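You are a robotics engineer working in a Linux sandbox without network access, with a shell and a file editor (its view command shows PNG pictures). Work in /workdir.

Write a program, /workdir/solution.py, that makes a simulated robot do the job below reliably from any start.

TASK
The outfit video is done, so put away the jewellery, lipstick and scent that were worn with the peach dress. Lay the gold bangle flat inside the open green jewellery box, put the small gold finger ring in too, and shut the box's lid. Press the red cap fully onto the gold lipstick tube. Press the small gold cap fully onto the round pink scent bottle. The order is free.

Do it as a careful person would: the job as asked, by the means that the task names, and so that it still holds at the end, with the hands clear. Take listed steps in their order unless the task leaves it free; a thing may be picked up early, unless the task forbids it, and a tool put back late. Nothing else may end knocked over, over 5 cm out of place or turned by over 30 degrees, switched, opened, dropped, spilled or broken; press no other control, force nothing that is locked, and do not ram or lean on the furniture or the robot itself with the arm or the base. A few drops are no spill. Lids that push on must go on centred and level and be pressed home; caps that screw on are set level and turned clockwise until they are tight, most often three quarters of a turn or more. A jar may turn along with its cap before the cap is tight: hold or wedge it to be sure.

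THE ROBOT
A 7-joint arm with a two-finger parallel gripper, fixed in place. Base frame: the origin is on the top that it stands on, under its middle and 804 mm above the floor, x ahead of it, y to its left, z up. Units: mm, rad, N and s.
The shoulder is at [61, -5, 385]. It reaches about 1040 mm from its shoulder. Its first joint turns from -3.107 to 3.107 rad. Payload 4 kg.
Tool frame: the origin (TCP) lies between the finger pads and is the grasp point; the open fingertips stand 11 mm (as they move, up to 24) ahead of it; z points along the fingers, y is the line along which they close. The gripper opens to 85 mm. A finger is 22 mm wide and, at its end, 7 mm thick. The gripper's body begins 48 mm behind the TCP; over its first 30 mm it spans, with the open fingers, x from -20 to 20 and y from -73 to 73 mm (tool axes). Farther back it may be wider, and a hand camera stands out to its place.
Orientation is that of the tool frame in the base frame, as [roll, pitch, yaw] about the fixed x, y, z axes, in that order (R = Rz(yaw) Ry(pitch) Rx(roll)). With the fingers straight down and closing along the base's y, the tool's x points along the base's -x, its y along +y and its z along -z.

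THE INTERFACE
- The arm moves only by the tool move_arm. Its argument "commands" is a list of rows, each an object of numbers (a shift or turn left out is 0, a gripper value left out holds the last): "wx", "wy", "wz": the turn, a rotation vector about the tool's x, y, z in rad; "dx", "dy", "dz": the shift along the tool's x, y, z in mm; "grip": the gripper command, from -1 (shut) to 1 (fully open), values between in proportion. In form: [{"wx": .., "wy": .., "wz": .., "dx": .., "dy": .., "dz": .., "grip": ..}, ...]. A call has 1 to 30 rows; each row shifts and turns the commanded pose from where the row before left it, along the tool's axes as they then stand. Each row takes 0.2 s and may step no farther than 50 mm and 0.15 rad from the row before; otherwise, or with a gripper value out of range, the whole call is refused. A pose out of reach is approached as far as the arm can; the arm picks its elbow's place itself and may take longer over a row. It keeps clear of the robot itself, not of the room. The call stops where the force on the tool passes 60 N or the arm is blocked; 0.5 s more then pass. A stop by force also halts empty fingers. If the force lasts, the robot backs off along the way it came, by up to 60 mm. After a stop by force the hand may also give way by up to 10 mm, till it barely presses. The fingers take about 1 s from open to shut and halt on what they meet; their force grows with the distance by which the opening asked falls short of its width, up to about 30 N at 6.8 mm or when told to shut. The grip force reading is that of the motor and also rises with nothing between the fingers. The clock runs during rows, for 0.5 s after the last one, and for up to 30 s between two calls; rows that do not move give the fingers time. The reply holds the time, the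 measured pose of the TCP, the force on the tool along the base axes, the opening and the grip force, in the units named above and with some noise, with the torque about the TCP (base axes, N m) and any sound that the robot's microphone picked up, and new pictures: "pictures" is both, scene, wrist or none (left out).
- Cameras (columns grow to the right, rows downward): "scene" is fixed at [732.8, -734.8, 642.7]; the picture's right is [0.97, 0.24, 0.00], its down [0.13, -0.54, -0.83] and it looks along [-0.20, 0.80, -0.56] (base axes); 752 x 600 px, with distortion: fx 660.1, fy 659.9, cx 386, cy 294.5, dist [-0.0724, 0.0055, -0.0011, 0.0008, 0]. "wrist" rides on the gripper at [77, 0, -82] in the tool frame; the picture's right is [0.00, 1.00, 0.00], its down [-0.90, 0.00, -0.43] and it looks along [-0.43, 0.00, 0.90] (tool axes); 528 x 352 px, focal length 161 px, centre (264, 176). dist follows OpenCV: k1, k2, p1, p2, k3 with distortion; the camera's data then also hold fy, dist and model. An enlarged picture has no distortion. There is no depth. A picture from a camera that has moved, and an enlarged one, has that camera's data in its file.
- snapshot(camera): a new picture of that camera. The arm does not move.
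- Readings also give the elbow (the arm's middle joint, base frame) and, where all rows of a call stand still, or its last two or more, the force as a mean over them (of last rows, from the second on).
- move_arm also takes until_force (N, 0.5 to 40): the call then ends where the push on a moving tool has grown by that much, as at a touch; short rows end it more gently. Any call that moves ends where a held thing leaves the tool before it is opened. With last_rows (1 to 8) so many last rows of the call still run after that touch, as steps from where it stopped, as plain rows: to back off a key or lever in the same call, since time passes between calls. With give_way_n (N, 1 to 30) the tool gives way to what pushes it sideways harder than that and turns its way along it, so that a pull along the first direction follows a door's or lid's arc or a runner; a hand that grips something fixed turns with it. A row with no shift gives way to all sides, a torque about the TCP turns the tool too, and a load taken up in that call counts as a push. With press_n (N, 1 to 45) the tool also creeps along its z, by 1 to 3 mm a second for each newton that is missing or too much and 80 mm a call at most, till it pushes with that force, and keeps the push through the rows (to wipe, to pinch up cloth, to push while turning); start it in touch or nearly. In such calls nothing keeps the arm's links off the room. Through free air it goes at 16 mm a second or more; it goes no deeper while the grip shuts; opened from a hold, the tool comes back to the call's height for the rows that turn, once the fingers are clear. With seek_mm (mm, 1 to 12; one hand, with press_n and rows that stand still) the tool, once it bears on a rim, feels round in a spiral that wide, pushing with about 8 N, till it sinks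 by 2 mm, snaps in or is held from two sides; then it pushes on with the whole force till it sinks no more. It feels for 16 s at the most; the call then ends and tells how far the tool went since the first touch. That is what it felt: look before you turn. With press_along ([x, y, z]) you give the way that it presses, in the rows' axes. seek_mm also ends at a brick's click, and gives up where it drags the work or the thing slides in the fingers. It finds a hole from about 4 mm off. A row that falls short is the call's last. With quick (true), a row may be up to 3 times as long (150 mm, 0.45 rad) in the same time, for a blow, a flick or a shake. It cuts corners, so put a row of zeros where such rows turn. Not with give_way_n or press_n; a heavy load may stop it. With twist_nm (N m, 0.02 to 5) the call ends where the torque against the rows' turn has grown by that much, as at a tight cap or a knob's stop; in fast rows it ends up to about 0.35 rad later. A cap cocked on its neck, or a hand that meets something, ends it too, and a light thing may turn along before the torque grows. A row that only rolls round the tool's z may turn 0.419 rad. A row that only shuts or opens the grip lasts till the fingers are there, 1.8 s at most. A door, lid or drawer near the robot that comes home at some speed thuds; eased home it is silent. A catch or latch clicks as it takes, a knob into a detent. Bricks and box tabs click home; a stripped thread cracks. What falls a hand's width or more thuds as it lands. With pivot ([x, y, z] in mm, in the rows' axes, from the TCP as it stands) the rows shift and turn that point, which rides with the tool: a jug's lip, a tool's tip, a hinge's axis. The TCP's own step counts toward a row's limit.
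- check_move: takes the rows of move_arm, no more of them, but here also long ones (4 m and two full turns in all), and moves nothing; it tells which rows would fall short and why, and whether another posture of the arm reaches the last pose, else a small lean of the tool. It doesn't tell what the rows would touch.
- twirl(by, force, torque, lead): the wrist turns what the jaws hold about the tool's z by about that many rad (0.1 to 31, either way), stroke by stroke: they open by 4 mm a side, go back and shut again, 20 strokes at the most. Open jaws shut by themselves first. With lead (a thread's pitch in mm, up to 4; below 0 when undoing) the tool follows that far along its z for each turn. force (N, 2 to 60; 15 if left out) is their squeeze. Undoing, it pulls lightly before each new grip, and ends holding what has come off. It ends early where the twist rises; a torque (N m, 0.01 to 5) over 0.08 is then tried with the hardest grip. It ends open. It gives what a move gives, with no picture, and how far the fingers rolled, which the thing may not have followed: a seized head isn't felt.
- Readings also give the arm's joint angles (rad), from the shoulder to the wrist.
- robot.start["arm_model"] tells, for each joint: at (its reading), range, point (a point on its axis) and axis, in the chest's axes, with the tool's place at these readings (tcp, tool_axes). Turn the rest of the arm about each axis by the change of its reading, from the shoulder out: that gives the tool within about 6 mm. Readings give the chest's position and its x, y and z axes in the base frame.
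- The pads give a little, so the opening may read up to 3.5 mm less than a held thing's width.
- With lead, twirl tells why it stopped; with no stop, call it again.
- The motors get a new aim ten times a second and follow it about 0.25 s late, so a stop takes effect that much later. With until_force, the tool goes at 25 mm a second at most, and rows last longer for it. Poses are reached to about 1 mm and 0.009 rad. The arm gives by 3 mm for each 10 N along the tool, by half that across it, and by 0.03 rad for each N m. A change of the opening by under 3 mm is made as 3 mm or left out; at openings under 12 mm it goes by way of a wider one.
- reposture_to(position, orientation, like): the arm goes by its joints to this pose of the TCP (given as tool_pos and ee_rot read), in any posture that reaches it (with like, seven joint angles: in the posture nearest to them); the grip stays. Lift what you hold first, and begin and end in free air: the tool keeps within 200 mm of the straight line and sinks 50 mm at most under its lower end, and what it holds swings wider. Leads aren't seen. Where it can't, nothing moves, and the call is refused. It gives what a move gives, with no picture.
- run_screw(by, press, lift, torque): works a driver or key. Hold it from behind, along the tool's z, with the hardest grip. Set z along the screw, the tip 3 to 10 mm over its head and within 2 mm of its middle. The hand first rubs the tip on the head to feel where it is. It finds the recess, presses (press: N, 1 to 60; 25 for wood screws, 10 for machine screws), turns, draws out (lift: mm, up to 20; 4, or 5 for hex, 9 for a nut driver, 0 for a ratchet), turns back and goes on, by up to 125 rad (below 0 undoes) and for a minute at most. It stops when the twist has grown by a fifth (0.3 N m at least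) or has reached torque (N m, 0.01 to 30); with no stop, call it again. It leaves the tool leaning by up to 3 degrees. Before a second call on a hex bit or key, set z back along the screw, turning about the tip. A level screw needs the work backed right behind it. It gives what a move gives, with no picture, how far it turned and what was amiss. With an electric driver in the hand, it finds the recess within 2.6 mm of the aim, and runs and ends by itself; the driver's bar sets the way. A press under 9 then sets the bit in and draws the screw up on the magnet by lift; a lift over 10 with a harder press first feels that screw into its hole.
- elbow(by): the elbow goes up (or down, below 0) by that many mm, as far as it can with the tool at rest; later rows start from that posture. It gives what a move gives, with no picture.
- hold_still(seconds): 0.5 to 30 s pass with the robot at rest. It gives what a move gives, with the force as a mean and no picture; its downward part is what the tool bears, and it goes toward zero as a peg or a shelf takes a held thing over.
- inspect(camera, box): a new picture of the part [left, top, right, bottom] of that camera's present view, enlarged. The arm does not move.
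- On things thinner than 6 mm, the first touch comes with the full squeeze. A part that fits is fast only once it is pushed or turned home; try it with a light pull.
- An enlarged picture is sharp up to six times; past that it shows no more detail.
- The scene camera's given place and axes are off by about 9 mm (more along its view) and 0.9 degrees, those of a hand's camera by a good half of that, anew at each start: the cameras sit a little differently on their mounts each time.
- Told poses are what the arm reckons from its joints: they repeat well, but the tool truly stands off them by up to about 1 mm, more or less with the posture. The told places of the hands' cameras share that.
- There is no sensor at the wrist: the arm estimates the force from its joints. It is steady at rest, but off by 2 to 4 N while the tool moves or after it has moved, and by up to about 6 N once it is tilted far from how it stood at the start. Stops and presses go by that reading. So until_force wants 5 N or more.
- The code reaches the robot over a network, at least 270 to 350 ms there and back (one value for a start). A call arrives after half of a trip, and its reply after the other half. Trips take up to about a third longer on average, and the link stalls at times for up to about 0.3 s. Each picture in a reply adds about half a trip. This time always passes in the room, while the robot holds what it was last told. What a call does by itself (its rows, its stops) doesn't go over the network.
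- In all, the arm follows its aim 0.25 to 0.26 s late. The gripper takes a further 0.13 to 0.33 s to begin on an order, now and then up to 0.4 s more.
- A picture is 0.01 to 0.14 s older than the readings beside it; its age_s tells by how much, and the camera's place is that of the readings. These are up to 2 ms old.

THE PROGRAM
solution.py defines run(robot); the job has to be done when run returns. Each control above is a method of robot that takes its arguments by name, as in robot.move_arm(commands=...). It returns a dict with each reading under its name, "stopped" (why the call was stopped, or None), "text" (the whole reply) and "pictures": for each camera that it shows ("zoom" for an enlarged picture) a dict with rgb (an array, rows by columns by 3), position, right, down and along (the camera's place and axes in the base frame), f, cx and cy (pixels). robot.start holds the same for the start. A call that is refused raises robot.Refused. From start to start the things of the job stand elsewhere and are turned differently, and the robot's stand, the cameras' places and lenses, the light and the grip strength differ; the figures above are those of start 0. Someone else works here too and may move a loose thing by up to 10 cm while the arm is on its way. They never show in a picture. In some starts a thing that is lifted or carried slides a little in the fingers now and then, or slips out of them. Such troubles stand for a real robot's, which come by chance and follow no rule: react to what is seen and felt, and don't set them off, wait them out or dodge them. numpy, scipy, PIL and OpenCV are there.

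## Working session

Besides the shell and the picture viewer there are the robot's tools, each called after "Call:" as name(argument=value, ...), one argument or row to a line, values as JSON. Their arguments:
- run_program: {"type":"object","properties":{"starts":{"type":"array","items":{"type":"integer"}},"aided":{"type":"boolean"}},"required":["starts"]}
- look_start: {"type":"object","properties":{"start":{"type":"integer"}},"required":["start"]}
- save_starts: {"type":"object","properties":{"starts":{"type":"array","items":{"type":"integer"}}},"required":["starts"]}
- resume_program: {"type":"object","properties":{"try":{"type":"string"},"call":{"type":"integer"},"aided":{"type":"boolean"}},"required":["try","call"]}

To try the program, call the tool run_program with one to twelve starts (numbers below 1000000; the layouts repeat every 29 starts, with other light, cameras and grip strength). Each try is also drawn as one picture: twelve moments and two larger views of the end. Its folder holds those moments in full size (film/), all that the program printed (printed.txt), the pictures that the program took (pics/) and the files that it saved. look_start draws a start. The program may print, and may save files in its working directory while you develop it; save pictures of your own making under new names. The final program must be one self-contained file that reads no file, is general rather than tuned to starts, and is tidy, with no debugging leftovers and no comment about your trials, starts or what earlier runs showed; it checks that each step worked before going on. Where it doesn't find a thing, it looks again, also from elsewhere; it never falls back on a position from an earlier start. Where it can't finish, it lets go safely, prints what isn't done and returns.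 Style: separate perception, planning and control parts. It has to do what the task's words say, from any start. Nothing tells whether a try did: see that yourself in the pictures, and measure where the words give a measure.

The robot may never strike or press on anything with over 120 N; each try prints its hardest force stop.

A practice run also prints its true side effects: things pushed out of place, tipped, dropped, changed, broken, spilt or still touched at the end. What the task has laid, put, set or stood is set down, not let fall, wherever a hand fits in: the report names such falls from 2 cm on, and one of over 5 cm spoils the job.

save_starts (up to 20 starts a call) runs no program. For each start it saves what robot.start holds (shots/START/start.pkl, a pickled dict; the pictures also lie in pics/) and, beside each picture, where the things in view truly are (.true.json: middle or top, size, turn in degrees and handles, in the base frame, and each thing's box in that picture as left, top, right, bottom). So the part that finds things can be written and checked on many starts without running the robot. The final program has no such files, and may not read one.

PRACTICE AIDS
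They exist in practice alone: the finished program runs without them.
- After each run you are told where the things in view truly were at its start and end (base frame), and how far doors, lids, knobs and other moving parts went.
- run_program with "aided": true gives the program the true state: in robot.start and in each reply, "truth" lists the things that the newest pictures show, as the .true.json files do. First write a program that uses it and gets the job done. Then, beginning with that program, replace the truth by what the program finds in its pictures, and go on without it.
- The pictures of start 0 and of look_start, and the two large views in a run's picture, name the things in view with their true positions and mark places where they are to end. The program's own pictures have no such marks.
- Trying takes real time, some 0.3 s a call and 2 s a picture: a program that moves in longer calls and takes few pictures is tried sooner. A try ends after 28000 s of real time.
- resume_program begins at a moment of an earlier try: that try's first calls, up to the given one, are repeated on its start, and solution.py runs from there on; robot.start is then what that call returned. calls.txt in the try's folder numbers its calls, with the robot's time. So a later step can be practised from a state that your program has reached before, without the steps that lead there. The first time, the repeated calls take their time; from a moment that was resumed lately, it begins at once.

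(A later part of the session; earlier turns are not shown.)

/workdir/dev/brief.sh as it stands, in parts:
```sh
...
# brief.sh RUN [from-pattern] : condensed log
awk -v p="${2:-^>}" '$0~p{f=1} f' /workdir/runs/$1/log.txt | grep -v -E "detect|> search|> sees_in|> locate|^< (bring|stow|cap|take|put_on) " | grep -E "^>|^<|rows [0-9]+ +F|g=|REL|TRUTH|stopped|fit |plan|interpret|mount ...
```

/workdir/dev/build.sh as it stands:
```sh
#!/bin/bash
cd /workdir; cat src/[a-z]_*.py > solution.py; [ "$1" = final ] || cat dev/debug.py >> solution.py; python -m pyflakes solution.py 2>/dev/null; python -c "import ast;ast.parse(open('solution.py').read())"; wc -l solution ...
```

Call:
run_program(
  starts=[131,8],
  aided=true,
)

```text
start 131: the program ran to its end; ended at 593 s after 327 calls; force stops 0; side effects: none; picture: runs/041_start131/film.png
truly, at the start (base frame, mm): bangle middle [479.0, -89.0, 3.0], turned 107.0 degrees; jewellery box top [661.0, 49.0, 6.0], turned -108.0 degrees; ring middle [616.0, -69.0, 2.0], turned -79.0 degrees; jewellery box middle [661.0, 49.0, 25.0], turned -108.0 degrees; jewellery box lid middle [640.0, -17.0, 109.0], turned to 100.0 degrees (shut 0.0, open 100.0); red lipstick middle [828.0, 30.0, 32.0], turned 166.0 degrees; rose scent bottle middle [468.0, 3.0, 35.0], turned 6.0 degrees; polish lid middle [640.0, 180.0, 15.0], turned 0.0 degrees; polish tin middle [640.0, 180.0, 8.0], turned 0.0 degrees; boot lace end middle [611.0, 494.0, 181.0]; rose scent cap middle [290.0, -80.0, 11.0], turned 0.0 degrees
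truly, at the end (base frame, mm): jewellery box middle [662.0, 48.0, 25.0], turned -108.0 degrees; jewellery box lid middle [663.0, 51.0, 56.0], turned to -0.0 degrees (shut 0.0, open 100.0); red lipstick middle [828.0, 30.0, 32.0], turned 166.0 degrees; rose scent bottle middle [468.0, 3.0, 35.0], turned 6.0 degrees; red lipstick cap middle [828.0, 30.0, 49.0], turned -34.0 degrees; polish dauber middle [730.0, 170.0, 37.0], turned 0.0 degrees; polish lid middle [640.0, 180.0, 15.0], turned 0.0 degrees; third bench drawer middle [663.0, 58.0, -127.0], slid to -0.0 (shut 0.0, open 340.0); polish tin middle [640.0, 180.0, 8.0], turned 0.0 degrees; shoe brush middle [700.0, 275.0, 20.0], turned 5.0 degrees
truly, parts that move: jewellery box lid turns from 0 (shut) to 100 (open) degrees: 100 at the start, -0 to 100 on the way, -0 at the end; third bench drawer slides from 0 (shut) to 340 (open) mm: -0 at the start, -0 to -0 on the way, -0 at the end; second bench drawer slides from 0 (shut) to 340 (open) mm: 0 at the start, 0 to 0 on the way, 0 at the end; fourth bench drawer slides from 0 (shut) to 340 (open) mm: 0 at the start, 0 to 0 on the way, 0 at the end
True

start 8: the program ran to its end; ended at 903 s after 509 calls; force stops 0; side effects: none; picture: runs/041_start8/film.png
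truly, at the start (base frame, mm): bangle middle [470.0, 60.0, 3.0], turned 108.0 degrees; jewellery box top [703.0, -35.0, 6.0], turned -177.0 degrees; ring middle [392.0, 76.0, 2.0], turned 52.0 degrees; jewellery box middle [703.0, -35.0, 25.0], turned -177.0 degrees; jewellery box lid middle [634.0, -39.0, 109.0], turned to 100.0 degrees (shut 0.0, open 100.0); red lipstick middle [956.0, 91.0, 32.0], turned -141.0 degrees; rose scent bottle middle [304.0, 82.0, 35.0], turned -165.0 degrees; polish lid middle [640.0, 180.0, 15.0], turned 0.0 degrees; polish tin middle [640.0, 180.0, 8.0], turned 0.0 degrees; boot lace end middle [611.0, 494.0, 181.0]; shoe brush middle [700.0, 275.0, 20.0], turned 5.0 degrees; polish dauber middle [730.0, 170.0, 37.0], turned 0.0 degrees; boot lace end middle [689.0, 494.0, 181.0]; rose scent cap middle [290.0, -80.0, 11.0], turned 0.0 degrees; boot lace end middle [721.0, 489.0, 181.0]; laced boot middle [647.0, 481.0, 118.0], turned 90.0 degrees
truly, at the end (base frame, mm): jewellery box middle [702.0, -34.0, 25.0], turned -176.0 degrees; jewellery box lid middle [706.0, -34.0, 56.0], turned to -0.0 degrees (shut 0.0, open 100.0); red lipstick middle [956.0, 92.0, 32.0], turned -141.0 degrees; rose scent bottle middle [304.0, 82.0, 35.0], turned -165.0 degrees; red lipstick cap middle [956.0, 92.0, 49.0], turned 28.0 degrees; polish dauber middle [730.0, 170.0, 37.0], turned 0.0 degrees; polish lid middle [640.0, 180.0, 15.0], turned 0.0 degrees; polish tin middle [640.0, 180.0, 8.0], turned 0.0 degrees; shoe brush middle [700.0, 275.0, 20.0], turned 5.0 degrees; boot lace end middle [799.0, 489.0, 181.0]
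truly, parts that move: jewellery box lid turns from 0 (shut) to 100 (open) degrees: 100 at the start, -0 to 100 on the way, -0 at the end
Setback: the arm stopped in row 14: the held thing left the tool; the commanded pose is now the measured one.
Setback: there is no clear way for the hand.
Setback: the arm stopped in row 8: the held thing left the tool; the commanded pose is now the measured one.
True
```

```bash
cd /workdir; awk '/> cap red/{f=1} f' runs/041_start8/log.txt | grep -E "^> (take|set_down|put_back|stand_up|bring|press|cap)|SETBACK|plan|interpret|g=-1|left the|TRUTH" | sed -e 's/q \[[^]]*\]//; s/; the commanded.*//; s/  */ /g' | cut -c1-170; echo;  awk '/> cap red/{f=1} f' runs/041_start131/log.txt | grep -E "^> (take|set_down|put_back|stand_up|bring|press|cap)|SETBACK|plan|interpret|g=-1|left the|TRUTH" | sed -e 's/q \[[^]]*\]//; s/; the commanded.*//; s/  */ /g' | cut -c1-170
```

```text
> cap red cap #187 cpu 52
> stand_up red cap #187 cpu 52
 #191 interpret (array([977.94, -4.64, 11.07]), 'axis', array([ 0., -1., 0.]), 'ERR [-2.06 0.36 1.07] tilt 90')
 #197 interpret (array([977.98, -5.02, 10.83]), 'axis', array([ 0., 1., -0.]), 'ERR [-2.02 -0.02 0.83] tilt 90')
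 plan plan_righting [965.82 -5.02 28.52] twist 0.01 tilt 40 span 717 cost 21.01
 plan plan_righting [475.3 70.28 28.91] twist -2.53 tilt 40 span 581 cost 21.01
> take #197 cpu 54
 #208 t 384.1 rows 1 g=-1.00 [966.4, -4.4, 26.6] [-3.136, -0.698, 0.0] f [0.1, -1.3, -1.1] w 40.0 
> set_down #213 cpu 55
 #223 interpret (array([468.04, 59.38, 11.01]), 'axis', array([ 0.87, -0.49, 0. ]), 'ERR [-1.96 0.38 1.01] tilt 90')
 #229 interpret (array([468.72, 59.76, 11.76]), 'axis', array([ 0.87, -0.5 , 0. ]), 'ERR [-1.28 0.76 1.76] tilt 90')
 plan plan_righting [477.67 54.65 29.18] twist -0.47 tilt 33 span 573 cost 5.18
 plan plan_righting [477.93 44.67 31.53] twist 2.41 tilt 57 span 605 cost 5.18
> take #229 cpu 56
 #240 t 442.4 rows 1 g=-1.00 [476.2, 54.6, 27.6] [3.136, 0.571, -0.527] f [0.3, 0.0, -0.2] w 19.2 
 #244 t 448.4 rows 30 [477.8, 51.3, 115.0] [-3.133, 0.578, 0.365] f [0.2, -0.5, -2.2] w 0.0 stopped in row 14: the held thing left the tool
< stand_up SETBACK the arm stopped in row 14: the held thing left the tool
< put_on SETBACK the arm stopped in row 14: the held thing left the tool
< cap SETBACK the arm stopped in row 14: the held thing left the tool
> cap red cap #244 cpu 57
> stand_up red cap #244 cpu 57
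 #245 TRUTH red lipstick cap [465.0, 50.0, 23.0] (#244) -> [473.0, 51.0, 21.0] tilt 176
 #246 TRUTH red lipstick cap [473.0, 51.0, 21.0] (#245) -> [471.0, 50.0, 20.0] tilt 180
 #248 interpret (array([469.27, 51.34, 21.05]), 'axis', array([ 0., -0., -1.]), 'ERR [-1.73 1.34 1.05] tilt 180')
 #254 interpret (array([470.48, 51.31, 22.55]), 'axis', array([ 0., -0., -1.]), 'ERR [-0.52 1.31 2.55] tilt 180')
 plan plan_righting [481.7 40.09 32.85] twist 2.59 tilt 57 span 649 cost 20.26
 plan plan_righting [461.56 46.15 27.68] twist -2.47 tilt 33 span 276 cost 20.26
> take #254 cpu 62
 #265 t 485.7 rows 1 g=-1.00 [481.2, 40.1, 30.0] [-3.135, -0.99, 2.349] f [-0.7, -0.1, 1.4] w 19.2 
< stand_up SETBACK there is no clear way for the hand
< put_on SETBACK there is no clear way for the hand
< cap SETBACK there is no clear way for the hand
> put_back #268 cpu 64
> set_down #269 cpu 64
> cap red cap #274 cpu 64
> stand_up red cap #274 cpu 64
 #279 interpret (array([469.92, 50.98, 20.99]), 'axis', array([ 0., -0., -1.]), 'ERR [-2.08 0.98 0.99] tilt 180')
 #285 interpret (array([471.11, 50.82, 22.4 ]), 'axis', array([ 0., -0., -1.]), 'ERR [-0.89 0.82 2.4 ] tilt 180')
 plan plan_righting [482.33 39.6 32.7 ] twist 2.59 tilt 57 span 649 cost 21.13
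 plan plan_righting [464.07 50.83 27.68] twist -1.81 tilt 33 span 348 cost 21.13
> take #285 cpu 70
 #297 t 542.4 rows 1 g=-1.00 [482.9, 40.1, 30.5] [3.138, -0.991, 2.36] f [0.2, -1.2, 0.4] w 18.8 
> set_down #302 cpu 71
 #305 TRUTH red lipstick cap [467.0, 58.0, 12.0] (#304) -> [469.0, 56.0, 10.0] tilt 90
 #310 interpret (array([467.74, 57.14, 10.98]), 'axis', array([0.51, 0.86, 0. ]), 'ERR [-1.26 1.14 0.98] tilt 90')
 #316 interpret (array([468.55, 56.96, 11.78]), 'axis', array([0.51, 0.86, 0. ]), 'ERR [-0.45 0.96 1.78] tilt 90')
 plan plan_righting [473.76 65.85 29.18] twist 0.64 tilt 33 span 550 cost 7.81
 plan plan_righting [477.92 44.68 31.53] twist 2.41 tilt 57 span 605 cost 7.81
> take #316 cpu 73
 #327 t 598.4 rows 1 g=-1.00 [473.1, 65.2, 28.3] [3.14, 0.577, 1.042] f [1.7, -1.4, 0.6] w 19.2 
> set_down #331 cpu 73
 #340 interpret (array([468.07, 60.27, 21.02]), 'axis', array([0., 0., 1.]), 'ERR [-1.93 0.27 1.02] tilt 0')
 #346 interpret (array([469.36, 60.15, 22.41]), 'axis', array([0., 0., 1.]), 'ERR [-0.64 0.15 2.41] tilt 0')
> bring red cap lipstick #346 cpu 75
 plan plan_transfer [473.79 52.48 41.2 ] twist 2.32 tilt 40 span 538 
 plan plan_transfer [945.16 91.33 68.52] twist -0.13 tilt 40 span 697 
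 plan plan_transfer [473.79 52.48 41.2 ] twist 2.32 tilt 40 span 538 
 plan plan_transfer [946.1 91.19 66.11] twist -0.13 tilt 40 span 698 
> take #355 cpu 78
 #367 t 676.5 rows 1 g=-1.00 [474.1, 52.3, 38.7] [3.14, -0.702, 2.094] f [-1.0, -0.3, 2.3] w 19.2 
 #372 t 683.3 rows 30 [571.8, 71.3, 125.6] [-3.136, -0.698, 1.651] f [-1.2, -1.8, 0.2] w 0.0 stopped in row 8: the held thing left the tool
< bring SETBACK the arm stopped in row 8: the held thing left the tool
< put_on SETBACK the arm stopped in row 8: the held thing left the tool
< cap SETBACK the arm stopped in row 8: the held thing left the tool
> cap red cap #374 cpu 80
> stand_up red cap #374 cpu 80
 #378 interpret (array([557.46, 50.47, 11.13]), 'axis', array([ 0.47, -0.89, 0. ]), 'ERR [-1.54 -0.53 1.13] tilt 90')
 #384 interpret None
 plan plan_righting [557.46 50.47 30.05] twist -1.19 tilt 0 span 502 cost 12.31
 plan plan_righting [469.6 60.25 30.13] twist 0.38 tilt 0 span 416 cost 12.31
> take #384 cpu 85
 #395 t 723.5 rows 1 g=-1.00 [557.8, 52.6, 27.5] [-3.141, -0.002, -1.087] f [1.0, 0.0, 0.0] w 19.2 
> set_down #399 cpu 86
 #402 TRUTH red lipstick cap [471.0, 61.0, 12.0] (#401) -> [472.0, 58.0, 10.0] tilt 90
 #407 interpret (array([470.34, 58.24, 10.88]), 'axis', array([0.86, 0.51, 0. ]), 'ERR [-1.66 0.24 0.88] tilt 90')
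 #413 interpret (array([471.4 , 58.76, 11.86]), 'axis', array([0.86, 0.51, 0. ]), 'ERR [-0.6 0.76 1.86] tilt 90')
 plan plan_righting [480.28 63.99 29.18] twist 0.27 tilt 33 span 593 cost 5.96
 plan plan_righting [480.06 43.76 31.53] twist 2.41 tilt 57 span 608 cost 5.96
> take #413 cpu 87
 #424 t 768.6 rows 1 g=-1.00 [479.3, 63.1, 27.4] [3.133, 0.578, 0.523] f [2.1, -1.3, 0.0] w 19.2 
> set_down #429 cpu 88
 #438 interpret (array([470.74, 58.37, 21.02]), 'axis', array([0., 0., 1.]), 'ERR [-1.26 0.37 1.02] tilt 0')
 #444 interpret (array([472.11, 58.5 , 22.57]), 'axis', array([0., 0., 1.]), 'ERR [0.11 0.5 2.57] tilt 0')
> bring red cap lipstick #444 cpu 89
 plan plan_transfer [476.53 50.83 41.36] twist 2.33 tilt 40 span 541 
 plan plan_transfer [945.33 90.88 68.52] twist -0.13 tilt 40 span 697 
 plan plan_transfer [476.53 50.83 41.36] twist 2.33 tilt 40 span 541 
 plan plan_transfer [946.35 90.77 65.69] twist -0.13 tilt 40 span 698 
> take #453 cpu 93
 #465 t 850.0 rows 1 g=-1.00 [476.6, 50.4, 37.7] [-3.138, -0.693, 2.093] f [-0.4, -2.1, -0.6] w 19.2 
> press #481 cpu 95

> cap red cap #194 cpu 78
> stand_up red cap #194 cpu 78
 #199 interpret (array([965.16, -3.79, 9.21]), 'axis', array([-0.73, 0.68, -0. ]), 'ERR [ 1.16 -0.79 -0.79] tilt 90')
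 #205 interpret (array([965. , -3.43, 10.27]), 'axis', array([-0.74, 0.68, -0. ]), 'ERR [ 1. -0.43 0.27] tilt 90')
 plan plan_righting [953.26 -0.29 26.76] twist -0.33 tilt 40 span 713 cost 37.14
 plan plan_righting [ 614.93 -112.23 25.97] twist 0.31 tilt 40 span 393 cost 37.14
> take #205 cpu 80
 #216 TRUTH red lipstick cap [964.0, -3.0, 10.0] (#215) -> [967.0, -5.0, 10.0] tilt 91
 #216 t 426.2 rows 1 g=-1.00 [953.6, -1.4, 25.7] [-3.14, -0.702, -0.265] f [0.5, 0.0, 5.6] w 19.2 
> set_down #220 cpu 80
 #228 interpret (array([ 630.44, -109.96, 9.26]), 'axis', array([-1. , -0.01, -0. ]), 'ERR [ 0.44 0.04 -0.74] tilt 90')
 #234 interpret (array([ 630.78, -110.17, 9.46]), 'axis', array([-1. , -0.02, -0. ]), 'ERR [ 0.78 -0.17 -0.54] tilt 90')
 plan plan_righting [ 620.48 -110.35 27.42] twist -2.84 tilt 33 span 420 cost 12.89
 plan plan_righting [949.75 -12.48 29.77] twist 0.73 tilt 57 span 705 cost 12.89
> take #234 cpu 83
 #246 t 482.3 rows 1 g=-1.00 [620.1, -110.0, 27.5] [-3.142, 0.581, -3.126] f [1.0, 0.4, 1.7] w 19.2 
> set_down #251 cpu 84
 #259 interpret (array([964.36, -3.98, 19.55]), 'axis', array([0., 0., 1.]), 'ERR [ 0.36 0.02 -0.45] tilt 0')
 #265 interpret (array([964.69, -3.97, 19.62]), 'axis', array([0., 0., 1.]), 'ERR [ 0.69 0.03 -0.38] tilt 0')
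> bring red cap lipstick #265 cpu 86
 plan plan_transfer [955.84 -3.97 38.41] twist 0.01 tilt 40 span 705 
 plan plan_transfer [822.28 23.72 66.76] twist 0.97 tilt 40 span 638 
 plan plan_transfer [955.84 -3.97 38.41] twist 0.01 tilt 40 span 705 
 plan plan_transfer [822.77 23.88 66.85] twist 0.97 tilt 40 span 638 
> take #274 cpu 87
 #288 t 550.4 rows 1 g=-1.00 [955.1, -4.2, 39.7] [-3.14, -0.702, 0.005] f [2.2, -0.3, 1.9] w 19.2 
> press #302 cpu 88
```

```bash
cd /workdir; dev/build.sh
```

```text
2185 solution.py
```

Call:
run_program(
  starts=[157,144,160,156,193,202,186,189,182,177],
  aided=true,
)

```text
start 157: the program ran to its end; ended at 544 s after 341 calls; force stops 0; side effects: none; picture: runs/042_start157/film.png
truly, at the start (base frame, mm): bangle middle [672.0, 397.0, 3.0], turned -96.0 degrees; jewellery box top [371.0, 370.0, 6.0], turned -35.0 degrees; ring middle [648.0, 216.0, 2.0], turned -66.0 degrees; jewellery box middle [371.0, 370.0, 25.0], turned -35.0 degrees; jewellery box lid middle [428.0, 330.0, 109.0], turned to 100.0 degrees (shut 0.0, open 100.0); red lipstick middle [189.0, 213.0, 32.0], turned 59.0 degrees; rose scent bottle middle [920.0, 421.0, 35.0], turned -178.0 degrees; red lipstick cap middle [70.0, 320.0, 20.0], turned 180.0 degrees
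truly, at the end (base frame, mm): jewellery box middle [374.0, 369.0, 25.0], turned -35.0 degrees; jewellery box lid middle [371.0, 371.0, 56.0], turned to -0.0 degrees (shut 0.0, open 100.0); red lipstick middle [190.0, 212.0, 32.0], turned 59.0 degrees; rose scent bottle middle [920.0, 421.0, 35.0], turned -178.0 degrees; rose scent cap middle [920.0, 421.0, 67.0], turned -131.0 degrees; second bench drawer middle [893.0, 242.0, -127.0], slid to 0.0 (shut 0.0, open 340.0); right yoke tassel cord middle [961.0, 25.0, 5.0]; right neck tassel cord middle [985.0, -46.0, 5.0]
truly, parts that move: jewellery box lid turns from 0 (shut) to 100 (open) degrees: 100 at the start, -0 to 100 on the way, -0 at the end; second bench drawer slides from 0 (shut) to 340 (open) mm: 0 at the start, 0 to 0 on the way, 0 at the end; fourth bench drawer slides from 0 (shut) to 340 (open) mm: 0 at the start, 0 to 0 on the way, 0 at the end; third bench drawer slides from 0 (shut) to 340 (open) mm: -0 at the start, -0 to -0 on the way, -0 at the end
All done.

start 144: the program ran to its end; ended at 667 s after 376 calls; force stops 0; side effects: none; picture: runs/042_start144/film.png
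truly, at the start (base frame, mm): bangle middle [672.0, -175.0, -1.0], turned -77.0 degrees; jewellery box top [383.0, 66.0, 2.0], turned 6.0 degrees; ring middle [665.0, -57.0, -2.0], turned -58.0 degrees; jewellery box middle [383.0, 66.0, 21.0], turned 6.0 degrees; jewellery box lid middle [452.0, 73.0, 105.0], turned to 100.0 degrees (shut 0.0, open 100.0); red lipstick middle [339.0, 279.0, 28.0], turned 150.0 degrees; rose scent bottle middle [757.0, -330.0, 31.0], turned 165.0 degrees; polish dauber middle [354.0, -99.0, 33.0], turned 135.0 degrees; polish lid middle [410.0, -170.0, 11.0], turned 135.0 degrees; polish tin middle [410.0, -170.0, 4.0], turned 135.0 degrees; shoe brush middle [301.0, -194.0, 16.0], turned 140.0 degrees
truly, at the end (base frame, mm): jewellery box middle [384.0, 66.0, 21.0], turned 6.0 degrees; jewellery box lid middle [380.0, 66.0, 52.0], turned to -0.0 degrees (shut 0.0, open 100.0); red lipstick middle [340.0, 278.0, 28.0], turned 150.0 degrees; rose scent bottle middle [757.0, -330.0, 31.0], turned 165.0 degrees; rose scent cap middle [757.0, -330.0, 63.0], turned 120.0 degrees; right yoke tassel cord middle [733.0, -626.0, 1.0]; second bench drawer middle [838.0, -424.0, -131.0], slid to 0.0 (shut 0.0, open 340.0); polish lid middle [410.0, -170.0, 11.0], turned 135.0 degrees; polish tin middle [410.0, -170.0, 4.0], turned 135.0 degrees; right neck tassel cord middle [700.0, -694.0, 1.0]; left neck tassel cord middle [663.0, -716.0, 1.0]; polish dauber middle [354.0, -99.0, 33.0], turned 135.0 degrees; shoe brush middle [301.0, -194.0, 16.0], turned 140.0 degrees; third bench drawer middle [481.0, -67.0, -131.0], slid to -0.0 (shut 0.0, open 340.0)
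truly, parts that move: jewellery box lid turns from 0 (shut) to 100 (open) degrees: 100 at the start, -0 to 100 on the way, -0 at the end; third bench drawer slides from 0 (shut) to 340 (open) mm: -0 at the start, -0 to -0 on the way, -0 at the end; second bench drawer slides from 0 (shut) to 340 (open) mm: 0 at the start, 0 to 0 on the way, 0 at the end; fourth bench drawer slides from 0 (shut) to 340 (open) mm: 0 at the start, 0 to 0 on the way, 0 at the end
Setback: the arm stopped in row 1: the held thing left the tool; the commanded pose is now the measured one.
Setback: the arm stopped in row 4: the held thing left the tool; the commanded pose is now the measured one.
All done.

start 160: the program ran to its end; ended at 630 s after 351 calls; force stops 0; side effects: none; picture: runs/042_start160/film.png
truly, at the start (base frame, mm): bangle middle [479.0, -89.0, 3.0], turned 107.0 degrees; jewellery box top [661.0, 49.0, 6.0], turned -108.0 degrees; ring middle [616.0, -69.0, 2.0], turned -79.0 degrees; jewellery box middle [661.0, 49.0, 25.0], turned -108.0 degrees; jewellery box lid middle [640.0, -17.0, 109.0], turned to 100.0 degrees (shut 0.0, open 100.0); red lipstick middle [828.0, 30.0, 32.0], turned 166.0 degrees; rose scent bottle middle [468.0, 3.0, 35.0], turned 6.0 degrees; polish lid middle [640.0, 180.0, 15.0], turned 0.0 degrees; polish tin middle [640.0, 180.0, 8.0], turned 0.0 degrees; boot lace end middle [611.0, 494.0, 181.0]; shoe brush middle [700.0, 275.0, 20.0], turned 5.0 degrees; polish dauber middle [730.0, 170.0, 37.0], turned 0.0 degrees; boot lace end middle [689.0, 494.0, 181.0]; boot lace end middle [721.0, 489.0, 181.0]; laced boot middle [647.0, 481.0, 118.0], turned 90.0 degrees; rose scent cap middle [290.0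, -80.0, 11.0], turned 0.0 degrees
truly, at the end (base frame, mm): jewellery box middle [660.0, 47.0, 25.0], turned -108.0 degrees; jewellery box lid middle [661.0, 51.0, 56.0], turned to -0.0 degrees (shut 0.0, open 100.0); red lipstick middle [828.0, 29.0, 32.0], turned 167.0 degrees; rose scent bottle middle [468.0, 3.0, 35.0], turned 6.0 degrees; rose scent cap middle [468.0, 3.0, 67.0], turned 15.0 degrees; polish lid middle [640.0, 180.0, 15.0], turned 0.0 degrees; polish tin middle [640.0, 180.0, 8.0], turned 0.0 degrees; polish dauber middle [730.0, 170.0, 37.0], turned 0.0 degrees; third bench drawer middle [663.0, 58.0, -127.0], slid to -0.0 (shut 0.0, open 340.0); second bench drawer middle [158.0, 58.0, -127.0], slid to 0.0 (shut 0.0, open 340.0); red lipstick cap middle [828.0, 29.0, 49.0], turned 60.0 degrees; shoe brush middle [700.0, 275.0, 20.0], turned 5.0 degrees
truly, parts that move: jewellery box lid turns from 0 (shut) to 100 (open) degrees: 100 at the start, -0 to 100 on the way, -0 at the end; third bench drawer slides from 0 (shut) to 340 (open) mm: -0 at the start, -0 to -0 on the way, -0 at the end; second bench drawer slides from 0 (shut) to 340 (open) mm: 0 at the start, 0 to 0 on the way, 0 at the end
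Setback: the arm stopped in row 20: the held thing left the tool; the commanded pose is now the measured one.
All done.

start 156: the program ran to its end; ended at 725 s after 488 calls; force stops 0; side effects: none; picture: runs/042_start156/film.png
truly, at the start (base frame, mm): bangle middle [718.0, -18.0, -1.0], turned -142.0 degrees; jewellery box top [404.0, 143.0, 2.0], turned -141.0 degrees; ring middle [713.0, -171.0, -2.0], turned -26.0 degrees; jewellery box middle [404.0, 143.0, 21.0], turned -141.0 degrees; jewellery box lid middle [351.0, 99.0, 105.0], turned to 100.0 degrees (shut 0.0, open 100.0); red lipstick middle [368.0, 347.0, 28.0], turned -170.0 degrees; rose scent bottle middle [800.0, -153.0, 31.0], turned -14.0 degrees; red lipstick cap middle [346.0, 247.0, 16.0], turned 135.0 degrees
truly, at the end (base frame, mm): jewellery box middle [403.0, 141.0, 21.0], turned -141.0 degrees; jewellery box lid middle [406.0, 143.0, 52.0], turned to -0.0 degrees (shut 0.0, open 100.0); red lipstick middle [370.0, 349.0, 28.0], turned -170.0 degrees; rose scent bottle middle [800.0, -154.0, 31.0], turned -14.0 degrees; polish lid middle [445.0, -134.0, 11.0], turned 135.0 degrees; polish dauber middle [389.0, -64.0, 33.0], turned 135.0 degrees; polish tin middle [445.0, -134.0, 4.0], turned 135.0 degrees; shoe brush middle [336.0, -159.0, 16.0], turned 140.0 degrees; rose scent cap middle [800.0, -154.0, 63.0], turned 108.0 degrees; boot lace end middle [244.0, -377.0, 177.0]
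truly, parts that move: jewellery box lid turns from 0 (shut) to 100 (open) degrees: 100 at the start, -0 to 100 on the way, -0 at the end; third bench drawer slides from 0 (shut) to 340 (open) mm: -0 at the start, -0 to -0 on the way, -0 at the end; second bench drawer slides from 0 (shut) to 340 (open) mm: 0 at the start, 0 to 0 on the way, 0 at the end; fourth bench drawer slides from 0 (shut) to 340 (open) mm: 0 at the start, 0 to 0 on the way, 0 at the end
Setback: the red cap catches on the rim.
All done.

start 193: the program ran to its end; ended at 654 s after 374 calls; force stops 0; side effects: ring was let fall 5 cm into its place; picture: runs/042_start193/film.png
truly, at the start (base frame, mm): bangle middle [687.0, -229.0, -1.0], turned -112.0 degrees; jewellery box top [413.0, 163.0, 2.0], turned -53.0 degrees; ring middle [508.0, -177.0, -2.0], turned 93.0 degrees; jewellery box middle [413.0, 163.0, 21.0], turned -53.0 degrees; jewellery box lid middle [454.0, 107.0, 105.0], turned to 100.0 degrees (shut 0.0, open 100.0); red lipstick middle [547.0, 119.0, 28.0], turned 96.0 degrees; rose scent bottle middle [652.0, -95.0, 31.0], turned 31.0 degrees; polish dauber middle [354.0, -99.0, 33.0], turned 135.0 degrees; polish lid middle [410.0, -170.0, 11.0], turned 135.0 degrees; polish tin middle [410.0, -170.0, 4.0], turned 135.0 degrees; red lipstick cap middle [311.0, 212.0, 16.0], turned 135.0 degrees; third bench drawer middle [481.0, -67.0, -131.0], slid to -0.0 (shut 0.0, open 340.0); shoe brush middle [301.0, -194.0, 16.0], turned 140.0 degrees
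truly, at the end (base frame, mm): jewellery box middle [414.0, 161.0, 21.0], turned -54.0 degrees; jewellery box lid middle [412.0, 164.0, 52.0], turned to -0.0 degrees (shut 0.0, open 100.0); red lipstick middle [546.0, 119.0, 28.0], turned 96.0 degrees; rose scent bottle middle [652.0, -96.0, 31.0], turned 31.0 degrees; rose scent cap middle [652.0, -96.0, 63.0], turned 105.0 degrees; red lipstick cap middle [546.0, 119.0, 45.0], turned -75.0 degrees; polish dauber middle [354.0, -99.0, 33.0], turned 135.0 degrees; polish lid middle [410.0, -170.0, 11.0], turned 135.0 degrees; polish tin middle [410.0, -170.0, 4.0], turned 135.0 degrees
truly, parts that move: jewellery box lid turns from 0 (shut) to 100 (open) degrees: 100 at the start, -0 to 100 on the way, -0 at the end; third bench drawer slides from 0 (shut) to 340 (open) mm: -0 at the start, -0 to -0 on the way, -0 at the end; second bench drawer slides from 0 (shut) to 340 (open) mm: 0 at the start, 0 to 0 on the way, 0 at the end; fourth bench drawer slides from 0 (shut) to 340 (open) mm: 0 at the start, 0 to 0 on the way, 0 at the end
Setback: the arm stopped in row 3: the held thing left the tool; the commanded pose is now the measured one.
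Setback: the arm stopped in row 9: the held thing left the tool; the commanded pose is now the measured one.
All done.

start 202: the program ran to its end; ended at 522 s after 299 calls; force stops 0; side effects: none; picture: runs/042_start202/film.png
truly, at the start (base frame, mm): bangle middle [672.0, -175.0, -1.0], turned -77.0 degrees; jewellery box top [383.0, 66.0, 2.0], turned 6.0 degrees; ring middle [665.0, -57.0, -2.0], turned -58.0 degrees; jewellery box middle [383.0, 66.0, 21.0], turned 6.0 degrees; jewellery box lid middle [452.0, 73.0, 105.0], turned to 100.0 degrees (shut 0.0, open 100.0); red lipstick middle [339.0, 279.0, 28.0], turned 150.0 degrees; rose scent bottle middle [757.0, -330.0, 31.0], turned 166.0 degrees; polish lid middle [410.0, -170.0, 11.0], turned 135.0 degrees; polish dauber middle [354.0, -99.0, 33.0], turned 135.0 degrees; polish tin middle [410.0, -170.0, 4.0], turned 135.0 degrees; shoe brush middle [301.0, -194.0, 16.0], turned 140.0 degrees; boot lace end middle [209.0, -412.0, 177.0]; boot lace end middle [154.0, -357.0, 177.0]; boot lace end middle [135.0, -331.0, 177.0]; laced boot middle [192.0, -377.0, 114.0], turned -135.0 degrees; laced boot middle [114.0, -292.0, 114.0], turned -135.0 degrees
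truly, at the end (base frame, mm): jewellery box middle [385.0, 66.0, 21.0], turned 6.0 degrees; jewellery box lid middle [381.0, 66.0, 52.0], turned to -0.0 degrees (shut 0.0, open 100.0); red lipstick middle [339.0, 278.0, 28.0], turned 150.0 degrees; rose scent bottle middle [758.0, -329.0, 31.0], turned 166.0 degrees; rose scent cap middle [758.0, -329.0, 63.0], turned 135.0 degrees; second bench drawer middle [838.0, -424.0, -131.0], slid to 0.0 (shut 0.0, open 340.0); right yoke tassel cord middle [733.0, -626.0, 1.0]; polish lid middle [410.0, -170.0, 11.0], turned 135.0 degrees; polish tin middle [410.0, -170.0, 4.0], turned 135.0 degrees; right neck tassel cord middle [700.0, -694.0, 1.0]; left neck tassel cord middle [663.0, -716.0, 1.0]; polish dauber middle [354.0, -99.0, 33.0], turned 135.0 degrees; shoe brush middle [301.0, -194.0, 16.0], turned 140.0 degrees; third bench drawer middle [481.0, -67.0, -131.0], slid to -0.0 (shut 0.0, open 340.0)
truly, parts that move: jewellery box lid turns from 0 (shut) to 100 (open) degrees: 100 at the start, -0 to 100 on the way, -0 at the end; third bench drawer slides from 0 (shut) to 340 (open) mm: -0 at the start, -0 to -0 on the way, -0 at the end; second bench drawer slides from 0 (shut) to 340 (open) mm: 0 at the start, 0 to 0 on the way, 0 at the end; fourth bench drawer slides from 0 (shut) to 340 (open) mm: 0 at the start, 0 to 0 on the way, 0 at the end
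All done.

start 186: the program ran to its end; ended at 507 s after 293 calls; force stops 0; side effects: none; picture: runs/042_start186/film.png
truly, at the start (base frame, mm): bangle middle [672.0, 397.0, 3.0], turned -96.0 degrees; jewellery box top [371.0, 370.0, 6.0], turned -35.0 degrees; ring middle [648.0, 216.0, 2.0], turned -66.0 degrees; jewellery box middle [371.0, 370.0, 25.0], turned -35.0 degrees; jewellery box lid middle [428.0, 330.0, 109.0], turned to 100.0 degrees (shut 0.0, open 100.0); red lipstick middle [189.0, 213.0, 32.0], turned 59.0 degrees; rose scent bottle middle [920.0, 421.0, 35.0], turned -178.0 degrees; boot lace end middle [439.0, -194.0, 181.0]; boot lace end middle [361.0, -194.0, 181.0]; polish lid middle [410.0, 120.0, 15.0], turned 180.0 degrees; boot lace end middle [329.0, -189.0, 181.0]; polish tin middle [410.0, 120.0, 8.0], turned 180.0 degrees; shoe brush middle [350.0, 25.0, 20.0], turned -175.0 degrees; polish dauber middle [320.0, 130.0, 37.0], turned 180.0 degrees; boot lace end middle [251.0, -189.0, 181.0]; laced boot middle [403.0, -181.0, 118.0], turned -90.0 degrees
truly, at the end (base frame, mm): jewellery box middle [373.0, 367.0, 25.0], turned -36.0 degrees; jewellery box lid middle [370.0, 369.0, 56.0], turned to -0.0 degrees (shut 0.0, open 100.0); red lipstick middle [188.0, 213.0, 32.0], turned 59.0 degrees; rose scent bottle middle [920.0, 421.0, 35.0], turned -178.0 degrees; rose scent cap middle [920.0, 421.0, 67.0], turned -135.0 degrees; second bench drawer middle [893.0, 242.0, -127.0], slid to 0.0 (shut 0.0, open 340.0); right yoke tassel cord middle [961.0, 25.0, 5.0]; right neck tassel cord middle [985.0, -46.0, 5.0]
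truly, parts that move: jewellery box lid turns from 0 (shut) to 100 (open) degrees: 100 at the start, 0 to 100 on the way, -0 at the end; second bench drawer slides from 0 (shut) to 340 (open) mm: 0 at the start, 0 to 0 on the way, 0 at the end; third bench drawer slides from 0 (shut) to 340 (open) mm: -0 at the start, -0 to -0 on the way, -0 at the end; fourth bench drawer slides from 0 (shut) to 340 (open) mm: 0 at the start, 0 to 0 on the way, 0 at the end
All done.

start 189: the program ran to its end; ended at 637 s after 368 calls; force stops 0; side effects: none; picture: runs/042_start189/film.png
truly, at the start (base frame, mm): bangle middle [479.0, -89.0, 3.0], turned 107.0 degrees; jewellery box top [661.0, 49.0, 6.0], turned -108.0 degrees; ring middle [616.0, -69.0, 2.0], turned -79.0 degrees; jewellery box middle [661.0, 49.0, 25.0], turned -108.0 degrees; jewellery box lid middle [640.0, -17.0, 109.0], turned to 100.0 degrees (shut 0.0, open 100.0); red lipstick middle [828.0, 30.0, 32.0], turned 166.0 degrees; rose scent bottle middle [468.0, 3.0, 35.0], turned 6.0 degrees; polish lid middle [640.0, 180.0, 15.0], turned 0.0 degrees; polish tin middle [640.0, 180.0, 8.0], turned 0.0 degrees; polish dauber middle [730.0, 170.0, 37.0], turned 0.0 degrees; rose scent cap middle [290.0, -80.0, 11.0], turned 0.0 degrees; shoe brush middle [700.0, 275.0, 20.0], turned 5.0 degrees
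truly, at the end (base frame, mm): jewellery box middle [660.0, 47.0, 25.0], turned -108.0 degrees; jewellery box lid middle [661.0, 51.0, 56.0], turned to -0.0 degrees (shut 0.0, open 100.0); red lipstick middle [828.0, 30.0, 32.0], turned 166.0 degrees; rose scent bottle middle [468.0, 3.0, 35.0], turned 6.0 degrees; rose scent cap middle [468.0, 3.0, 67.0], turned -121.0 degrees; polish lid middle [640.0, 180.0, 15.0], turned 0.0 degrees; polish tin middle [640.0, 180.0, 8.0], turned 0.0 degrees; third bench drawer middle [663.0, 58.0, -127.0], slid to -0.0 (shut 0.0, open 340.0); polish dauber middle [730.0, 170.0, 37.0], turned 0.0 degrees; second bench drawer middle [158.0, 58.0, -127.0], slid to 0.0 (shut 0.0, open 340.0); red lipstick cap middle [828.0, 30.0, 49.0], turned 60.0 degrees; shoe brush middle [700.0, 275.0, 20.0], turned 5.0 degrees
truly, parts that move: jewellery box lid turns from 0 (shut) to 100 (open) degrees: 100 at the start, -0 to 100 on the way, -0 at the end; third bench drawer slides from 0 (shut) to 340 (open) mm: -0 at the start, -0 to -0 on the way, -0 at the end; second bench drawer slides from 0 (shut) to 340 (open) mm: 0 at the start, 0 to 0 on the way, 0 at the end; fourth bench drawer slides from 0 (shut) to 340 (open) mm: 0 at the start, 0 to 0 on the way, 0 at the end
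Setback: the arm stopped in row 7: the held thing left the tool; the commanded pose is now the measured one.
Setback: there is no clear way for the hand.
Setback: the gold cap slipped out.
All done.

start 182: the program ran to its end; ended at 522 s after 304 calls; force stops 0; side effects: none; picture: runs/042_start182/film.png
truly, at the start (base frame, mm): bangle middle [470.0, 60.0, 3.0], turned 108.0 degrees; jewellery box top [703.0, -35.0, 6.0], turned -177.0 degrees; ring middle [392.0, 76.0, 2.0], turned 52.0 degrees; jewellery box middle [703.0, -35.0, 25.0], turned -177.0 degrees; jewellery box lid middle [634.0, -39.0, 109.0], turned to 100.0 degrees (shut 0.0, open 100.0); red lipstick middle [956.0, 91.0, 32.0], turned -141.0 degrees; rose scent bottle middle [304.0, 82.0, 35.0], turned -165.0 degrees; rose scent cap middle [290.0, -80.0, 11.0], turned 0.0 degrees
truly, at the end (base frame, mm): jewellery box middle [701.0, -35.0, 25.0], turned -177.0 degrees; jewellery box lid middle [705.0, -35.0, 56.0], turned to -0.0 degrees (shut 0.0, open 100.0); red lipstick middle [957.0, 92.0, 32.0], turned -141.0 degrees; rose scent bottle middle [304.0, 82.0, 35.0], turned -165.0 degrees; rose scent cap middle [304.0, 82.0, 67.0], turned 29.0 degrees; right yoke tassel cord middle [89.0, 274.0, 5.0]; polish lid middle [640.0, 180.0, 15.0], turned 0.0 degrees; polish tin middle [640.0, 180.0, 8.0], turned 0.0 degrees; right neck tassel cord middle [65.0, 346.0, 5.0]; left neck tassel cord middle [75.0, 388.0, 5.0]
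truly, parts that move: jewellery box lid turns from 0 (shut) to 100 (open) degrees: 100 at the start, -0 to 100 on the way, -0 at the end; second bench drawer slides from 0 (shut) to 340 (open) mm: 0 at the start, 0 to 0 on the way, 0 at the end; third bench drawer slides from 0 (shut) to 340 (open) mm: -0 at the start, -0 to -0 on the way, -0 at the end; fourth bench drawer slides from 0 (shut) to 340 (open) mm: 0 at the start, 0 to 0 on the way, 0 at the end
All done.

start 177: the program ran to its end; ended at 469 s after 305 calls; force stops 0; side effects: ring was let fall 4 cm into its place; picture: runs/042_start177/film.png
truly, at the start (base frame, mm): bangle middle [600.0, -210.0, -1.0], turned 110.0 degrees; jewellery box top [394.0, 52.0, 2.0], turned 105.0 degrees; ring middle [529.0, 23.0, -2.0], turned -54.0 degrees; jewellery box middle [394.0, 52.0, 21.0], turned 105.0 degrees; jewellery box lid middle [376.0, 119.0, 105.0], turned to 100.0 degrees (shut 0.0, open 100.0); red lipstick middle [293.0, 221.0, 28.0], turned 133.0 degrees; rose scent bottle middle [914.0, -327.0, 31.0], turned -179.0 degrees; red lipstick cap middle [240.0, 212.0, 16.0], turned 135.0 degrees
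truly, at the end (base frame, mm): jewellery box middle [394.0, 55.0, 21.0], turned 104.0 degrees; jewellery box lid middle [395.0, 51.0, 52.0], turned to -0.0 degrees (shut 0.0, open 100.0); red lipstick middle [294.0, 221.0, 28.0], turned 133.0 degrees; rose scent bottle middle [914.0, -327.0, 31.0], turned -180.0 degrees; rose scent cap middle [914.0, -327.0, 63.0], turned 135.0 degrees; second bench drawer middle [767.0, -424.0, -131.0], slid to 0.0 (shut 0.0, open 340.0); right yoke tassel cord middle [662.0, -626.0, 1.0]; right neck tassel cord middle [629.0, -694.0, 1.0]
truly, parts that move: jewellery box lid turns from 0 (shut) to 100 (open) degrees: 100 at the start, -0 to 100 on the way, -0 at the end; second bench drawer slides from 0 (shut) to 340 (open) mm: 0 at the start, 0 to 0 on the way, 0 at the end; fourth bench drawer slides from 0 (shut) to 340 (open) mm: 0 at the start, 0 to 0 on the way, 0 at the end; third bench drawer slides from 0 (shut) to 340 (open) mm: -0 at the start, -0 to -0 on the way, -0 at the end
Setback: the ring slipped out.
All done.
```

```bash
cd /workdir; grep -c CRASH runs/042*/log.txt | tr '\n' ' '; echo; f(){ sed -e 's/q \[[^]]*\]//; s/; the commanded.*//; s/  */ /g' | cut -c1-150; }; awk '/> stow ring/{f=1} /> shut_lid/{f=0} f' runs/042_start193/log.txt | grep -E "^> (take|set_down|put_back|lay_again|is_stowed|bring)|SETBACK|interpret|g=-1|left the|REL|rows [0-9]+ +F" | f; echo; awk '/> stow ring/{f=1} /> shut_lid/{f=0} f' runs/042_start177/log.txt | grep -E "^> (take|set_down|put_back|lay_again|is_stowed|bring)|SETBACK|interpret|g=-1|left the|REL|rows [0-9]+ +F" | f
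```

```text
runs/042_start144/log.txt:0 runs/042_start156/log.txt:0 runs/042_start157/log.txt:0 runs/042_start160/log.txt:0 runs/042_start177/log.txt:0 runs/042_start182/log.txt:0 runs/042_start186/log.txt:0 runs/042_start189/log.txt:0 runs/042_start193/log.txt:0 runs/042_start202/log.txt:0 
> bring ring jewellery box #98 cpu 46
> take #107 cpu 53
 #117 t 247.1 rows 6 F [507.7, -175.8, 18.9] [-3.141, -0.002, 0.262] f [0.6, 0.2, 2.3] w 37.4 stopped in row 6: the force on the tool changed by as mu
 #118 t 248.7 rows 1 g=-1.00 [508.4, -176.0, 20.0] [-3.141, -0.002, 0.262] f [0.0, -0.6, 2.9] w 24.5 
 #121 REL ring [-0.69 0.87 21.4 ] believed [-0.65 0.87 21.49] tilt 0 
 #123 REL ring [-17.43 22.45 127.88] believed [-0.65 0.87 21.49] tilt 0 SLID
 #123 t 273.7 rows 30 [506.6, -175.7, 125.9] [3.14, -0.003, 0.262] f [1.4, -1.3, 0.2] w 0.0 stopped in row 3: the held thing left the tool
< bring SETBACK the arm stopped in row 3: the held thing left the tool
< stow SETBACK the arm stopped in row 3: the held thing left the tool
 #127 interpret (array([ 494.99, -201.67, -2.81]), 'axis', array([0., 0., 1.]), 'ERR [-1.01 0.33 -0.81] tilt 0')
 #133 interpret (array([ 495.78, -201.74, -1.62]), 'axis', array([0., 0., 1.]), 'ERR [-0.22 0.26 0.38] tilt 0')
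> bring ring jewellery box #133 cpu 77
> take #143 cpu 83
 #153 t 325.7 rows 5 F [495.3, -202.2, 18.9] [3.142, 0.002, 1.044] f [3.2, 1.1, 0.5] w 38.1 stopped in row 5: the force on the tool changed by as much
 #154 t 327.2 rows 1 g=-1.00 [495.9, -201.6, 19.9] [3.142, 0.002, 1.042] f [-0.2, -0.8, 3.1] w 24.5 
 #157 REL ring [-0.59 -0.21 22. ] believed [-0.13 0.89 21.49] tilt 0 
 #162 REL ring [ -0.49 -21.73 69.48] believed [-0.13 0.89 21.49] tilt 0 SLID
 #162 t 357.6 rows 10 [402.2, 162.7, 73.4] [-3.138, 0.002, 2.215] f [2.9, 0.8, -0.5] w 0.0 thud stopped in row 9: the held thing left the tool
< bring SETBACK the arm stopped in row 9: the held thing left the tool
< stow SETBACK the arm stopped in row 9: the held thing left the tool
 #167 interpret (array([382.6 , 148.35, 0.67]), 'axis', array([0., 0., 1.]), 'ERR [-2.4 -0.65 -3.33] tilt 0')
 #173 interpret (array([384.27, 149.32, 4.28]), 'axis', array([0., 0., 1.]), 'ERR [-0.73 0.32 0.28] tilt 0')
> lay_again #173 cpu 106
> is_stowed ring #173 cpu 106
 #178 interpret (array([384.07, 149.32, 4.79]), 'axis', array([0., 0., 1.]), 'ERR [-0.93 0.32 0.79] tilt 0')

> bring ring jewellery box #96 cpu 15
> take #105 cpu 18
 #115 t 209.2 rows 5 F [529.9, 21.3, 18.5] [-3.142, -0.002, 0.001] f [-0.3, 0.1, 2.3] w 38.4 stopped in row 5: the force on the tool changed by as muc
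 #116 t 210.8 rows 1 g=-1.00 [530.5, 22.6, 20.1] [-3.142, -0.004, 0.003] f [-0.8, 0.4, 3.0] w 22.0 
 #119 REL ring [-0.99 -0.11 22.2 ] believed [-2.45 -0.55 22.23] tilt 0 
> set_down #124 cpu 19
 #125 REL ring [-3.39 16.73 54.71] believed [-2.45 -0.55 22.23] tilt 180 SLID
 #125 t 223.1 rows 13 F [409.7, 49.5, 58.8] [-3.138, -0.011, -1.314] f [-0.6, 0.1, 1.3] w 0.0 stopped in row 4: the held thing left the tool
< set_down SETBACK the ring slipped out
< stow SETBACK the ring slipped out
 #130 interpret (array([392.12, 48.03, 1.38]), 'axis', array([0., 0., 1.]), 'ERR [-0.88 0.03 -2.62] tilt 180')
 #136 interpret (array([393.56, 48.19, 4.53]), 'axis', array([0., 0., 1.]), 'ERR [0.56 0.19 0.53] tilt 180')
> lay_again #136 cpu 22
> is_stowed ring #136 cpu 23
 #141 interpret (array([393.14, 47.98, 3.85]), 'axis', array([0., 0., 1.]), 'ERR [ 0.14 -0.02 -0.15] tilt 180')
```

```bash
cd /workdir; f(){ sed -e 's/q \[[^]]*\]//; s/; the commanded.*//; s/  */ /g; s/rot \[0. 0. 0.\]//' | cut -c1-150; }; awk '/> cap red/{f=1} /> cap gold/{f=0} f' runs/042_start156/log.txt | grep -E "^> (take|set_down|put_back|bring|press)|^<|fit (lipstick|red cap)|g=-1|left the|REL|TRUTH|plan" | f | head -70
```

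```text
 #174 fit red cap 1 sup 0.88 [346.71 247.01 -4.51] moved [ 0.04 0.16 -0.5 ]  ERR [ 0.71 0.01 -0.91] tilt 0
> bring red cap lipstick #174 cpu 33
 #178 fit lipstick 1 sup 0.95 [368.19 346.67 -5.76] moved [-0.31 -0.56 -1.75]  ERR [ 0.19 -0.33 -2.96] tilt 0
 plan plan_transfer [345.54 252.06 34.93] twist 0.94 tilt 15 span 426 
 plan plan_transfer [369.95 352.08 63.43] twist 0.39 tilt 15 span 542 
 #183 fit lipstick 2 sup 0.95 [369.1 347.26 -3.56] moved [0.19 0.18 0.45]  ERR [ 1.1 0.26 -0.76] tilt 0
 plan plan_transfer [345.91 250.67 34.45] twist 0.99 tilt 10 span 409 
 plan plan_transfer [370.93 350.43 63.4 ] twist 0.18 tilt 10 span 522 
> take #183 cpu 41
 #189 fit red cap 2 sup 0.96 [346.78 247.76 -2.81] moved [0.14 0.68 1.2 ]  ERR [0.78 0.76 0.79] tilt 0
 #192 fit red cap 1 sup 0.99 [347.1 247.89 -2.99] moved [ 0.31 0.13 -0.18]  ERR [1.1 0.89 0.61] tilt 0
 #194 t 355.1 rows 1 g=-1.00 [346.8, 251.2, 36.9] [-3.138, 0.18, 1.826] f [0.7, 2.0, 0.0] w 19.2 
 #196 fit red cap 1 sup 0.93 [ 3.18 -0.11 39.88] moved [0. 1.17 0. ]  INHAND
 #196 fit red cap 1 sup 0.96 [ 3.97 -0.11 39.25] moved [ 0.52 0.02 -0.58] rot [ 0.07 0.79 -0.04] INHAND
 #197 REL red cap [ 0.66 -0.28 20.9 ] believed [-0.32 -0.19 20.6 ] tilt 0 
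 #199 REL red cap [-0.48 0.26 17.05] believed [-0.32 -0.19 20.6 ] tilt 1 SLID
 #200 fit lipstick 1 sup 0.98 [369. 347.19 -3.87] moved [-0.1 -0.08 -0.31]  ERR [ 1. 0.19 -1.07] tilt 0
 #201 fit red cap 1 sup 0.98 [ 3.25 -0.06 36.03] moved [-0.98 0.07 -3.17] rot [ 0.07 0.8 -0.03] INHAND
 #203 fit red cap 1 sup 0.84 [ 3.16 -0.07 36.19] moved [-0.1 0. 0.15] rot [ 0.04 0.02 -0.02] INHAND
> press #208 cpu 42
< press rim
> press #217 cpu 42
< press rim
> press #227 cpu 42
< press rim
> press #239 cpu 42
 #240 REL red cap [ 0.09 0.01 14.3 ] believed [-1.29 -0.12 17.44] tilt 2 SLID
< press rim
> press #251 cpu 42
< press rim
> press #260 cpu 42
< press rim
> press #272 cpu 42
< press rim
> press #280 cpu 42
< press rim
> press #292 cpu 42
< press rim
> press #304 cpu 42
< press rim
> press #315 cpu 42
< press rim
> press #326 cpu 42
< press rim
> press #339 cpu 42
< press rim
< put_on SETBACK the red cap catches on the rim
< cap SETBACK the red cap catches on the rim
> put_back #348 cpu 42
 #349 fit red cap 1 sup 0.85 [ 3.31 -0.08 34.2 ] moved [-0.09 0.01 -1.8 ] rot [ 0.07 0.45 -0.03] INHAND
> set_down #350 cpu 42
> bring red cap lipstick #366 cpu 44
 #370 fit lipstick 1 sup 0.94 [369.78 348.55 -5.65] moved [-0.35 -0.53 -1.64]  ERR [-0.22 -0.45 -2.85] tilt 0
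 plan plan_transfer [345.97 250.73 34.31] twist 1.05 tilt 5 span 395 
 plan plan_transfer [369.69 350.91 62.27] twist 0.94 tilt 5 span 484 
 #375 fit lipstick 2 sup 0.93 [370.68 349.41 -3.37] moved [0.2 0.32 0.64]  ERR [ 0.68 0.41 -0.57] tilt 0
 plan plan_transfer [346.48 248.84 33.44] twist 1.38 tilt 0 span 382 
 plan plan_transfer [370.68 349.41 62.05] twist 0.99 tilt 0 span 468 
> take #375 cpu 50
 #381 fit red cap 2 sup 0.91 [346.58 249.22 -3.27] moved [0.1 0.38 0.2 ]  ERR [0.58 0.22 0.33] tilt 0
 #384 fit red cap 1 sup 0.97 [346.62 249.09 -3.21] moved [ 0.04 -0.14 0.07]  ERR [0.62 0.09 0.39] tilt 0
 #386 t 592.7 rows 1 g=-1.00 [346.2, 249.3, 33.6] [3.138, 0.004, 2.093] f [-1.3, 1.9, 0.2] w 19.2 
 #388 fit red cap 1 sup 0.79 [-0.54 -0.19 37.39] moved [0. 0.34 0. ]  INHAND
 #388 fit red cap 1 sup 0.84 [-0.25 -0.22 36.88] moved [ 0.11 -0.02 -0.52] rot [0.02 0.52 0. ] INHAND
 #389 REL red cap [ 0.09 0.19 17.1 ] believed [-0.6 -0.13 17.79] tilt 0 
 #392 fit lipstick 1 sup 0.87 [370.7 349.37 -3.63] moved [ 0.02 -0.04 -0.26]  ERR [ 0.7 0.37 -0.83] tilt 0
 #393 fit red cap 1 sup 0.92 [-0.54 -0.18 37.24] moved [-0.25 0.05 0.37] rot [ 0.04 -0.11 -0.01] INHAND
 #395 fit red cap 1 sup 0.71 [-0.62 -0.19 37.32] moved [-0.3 0.04 0.44] rot [ 0.04 -0.2 -0.01] INHAND
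> press #396 cpu 51
< press home
```

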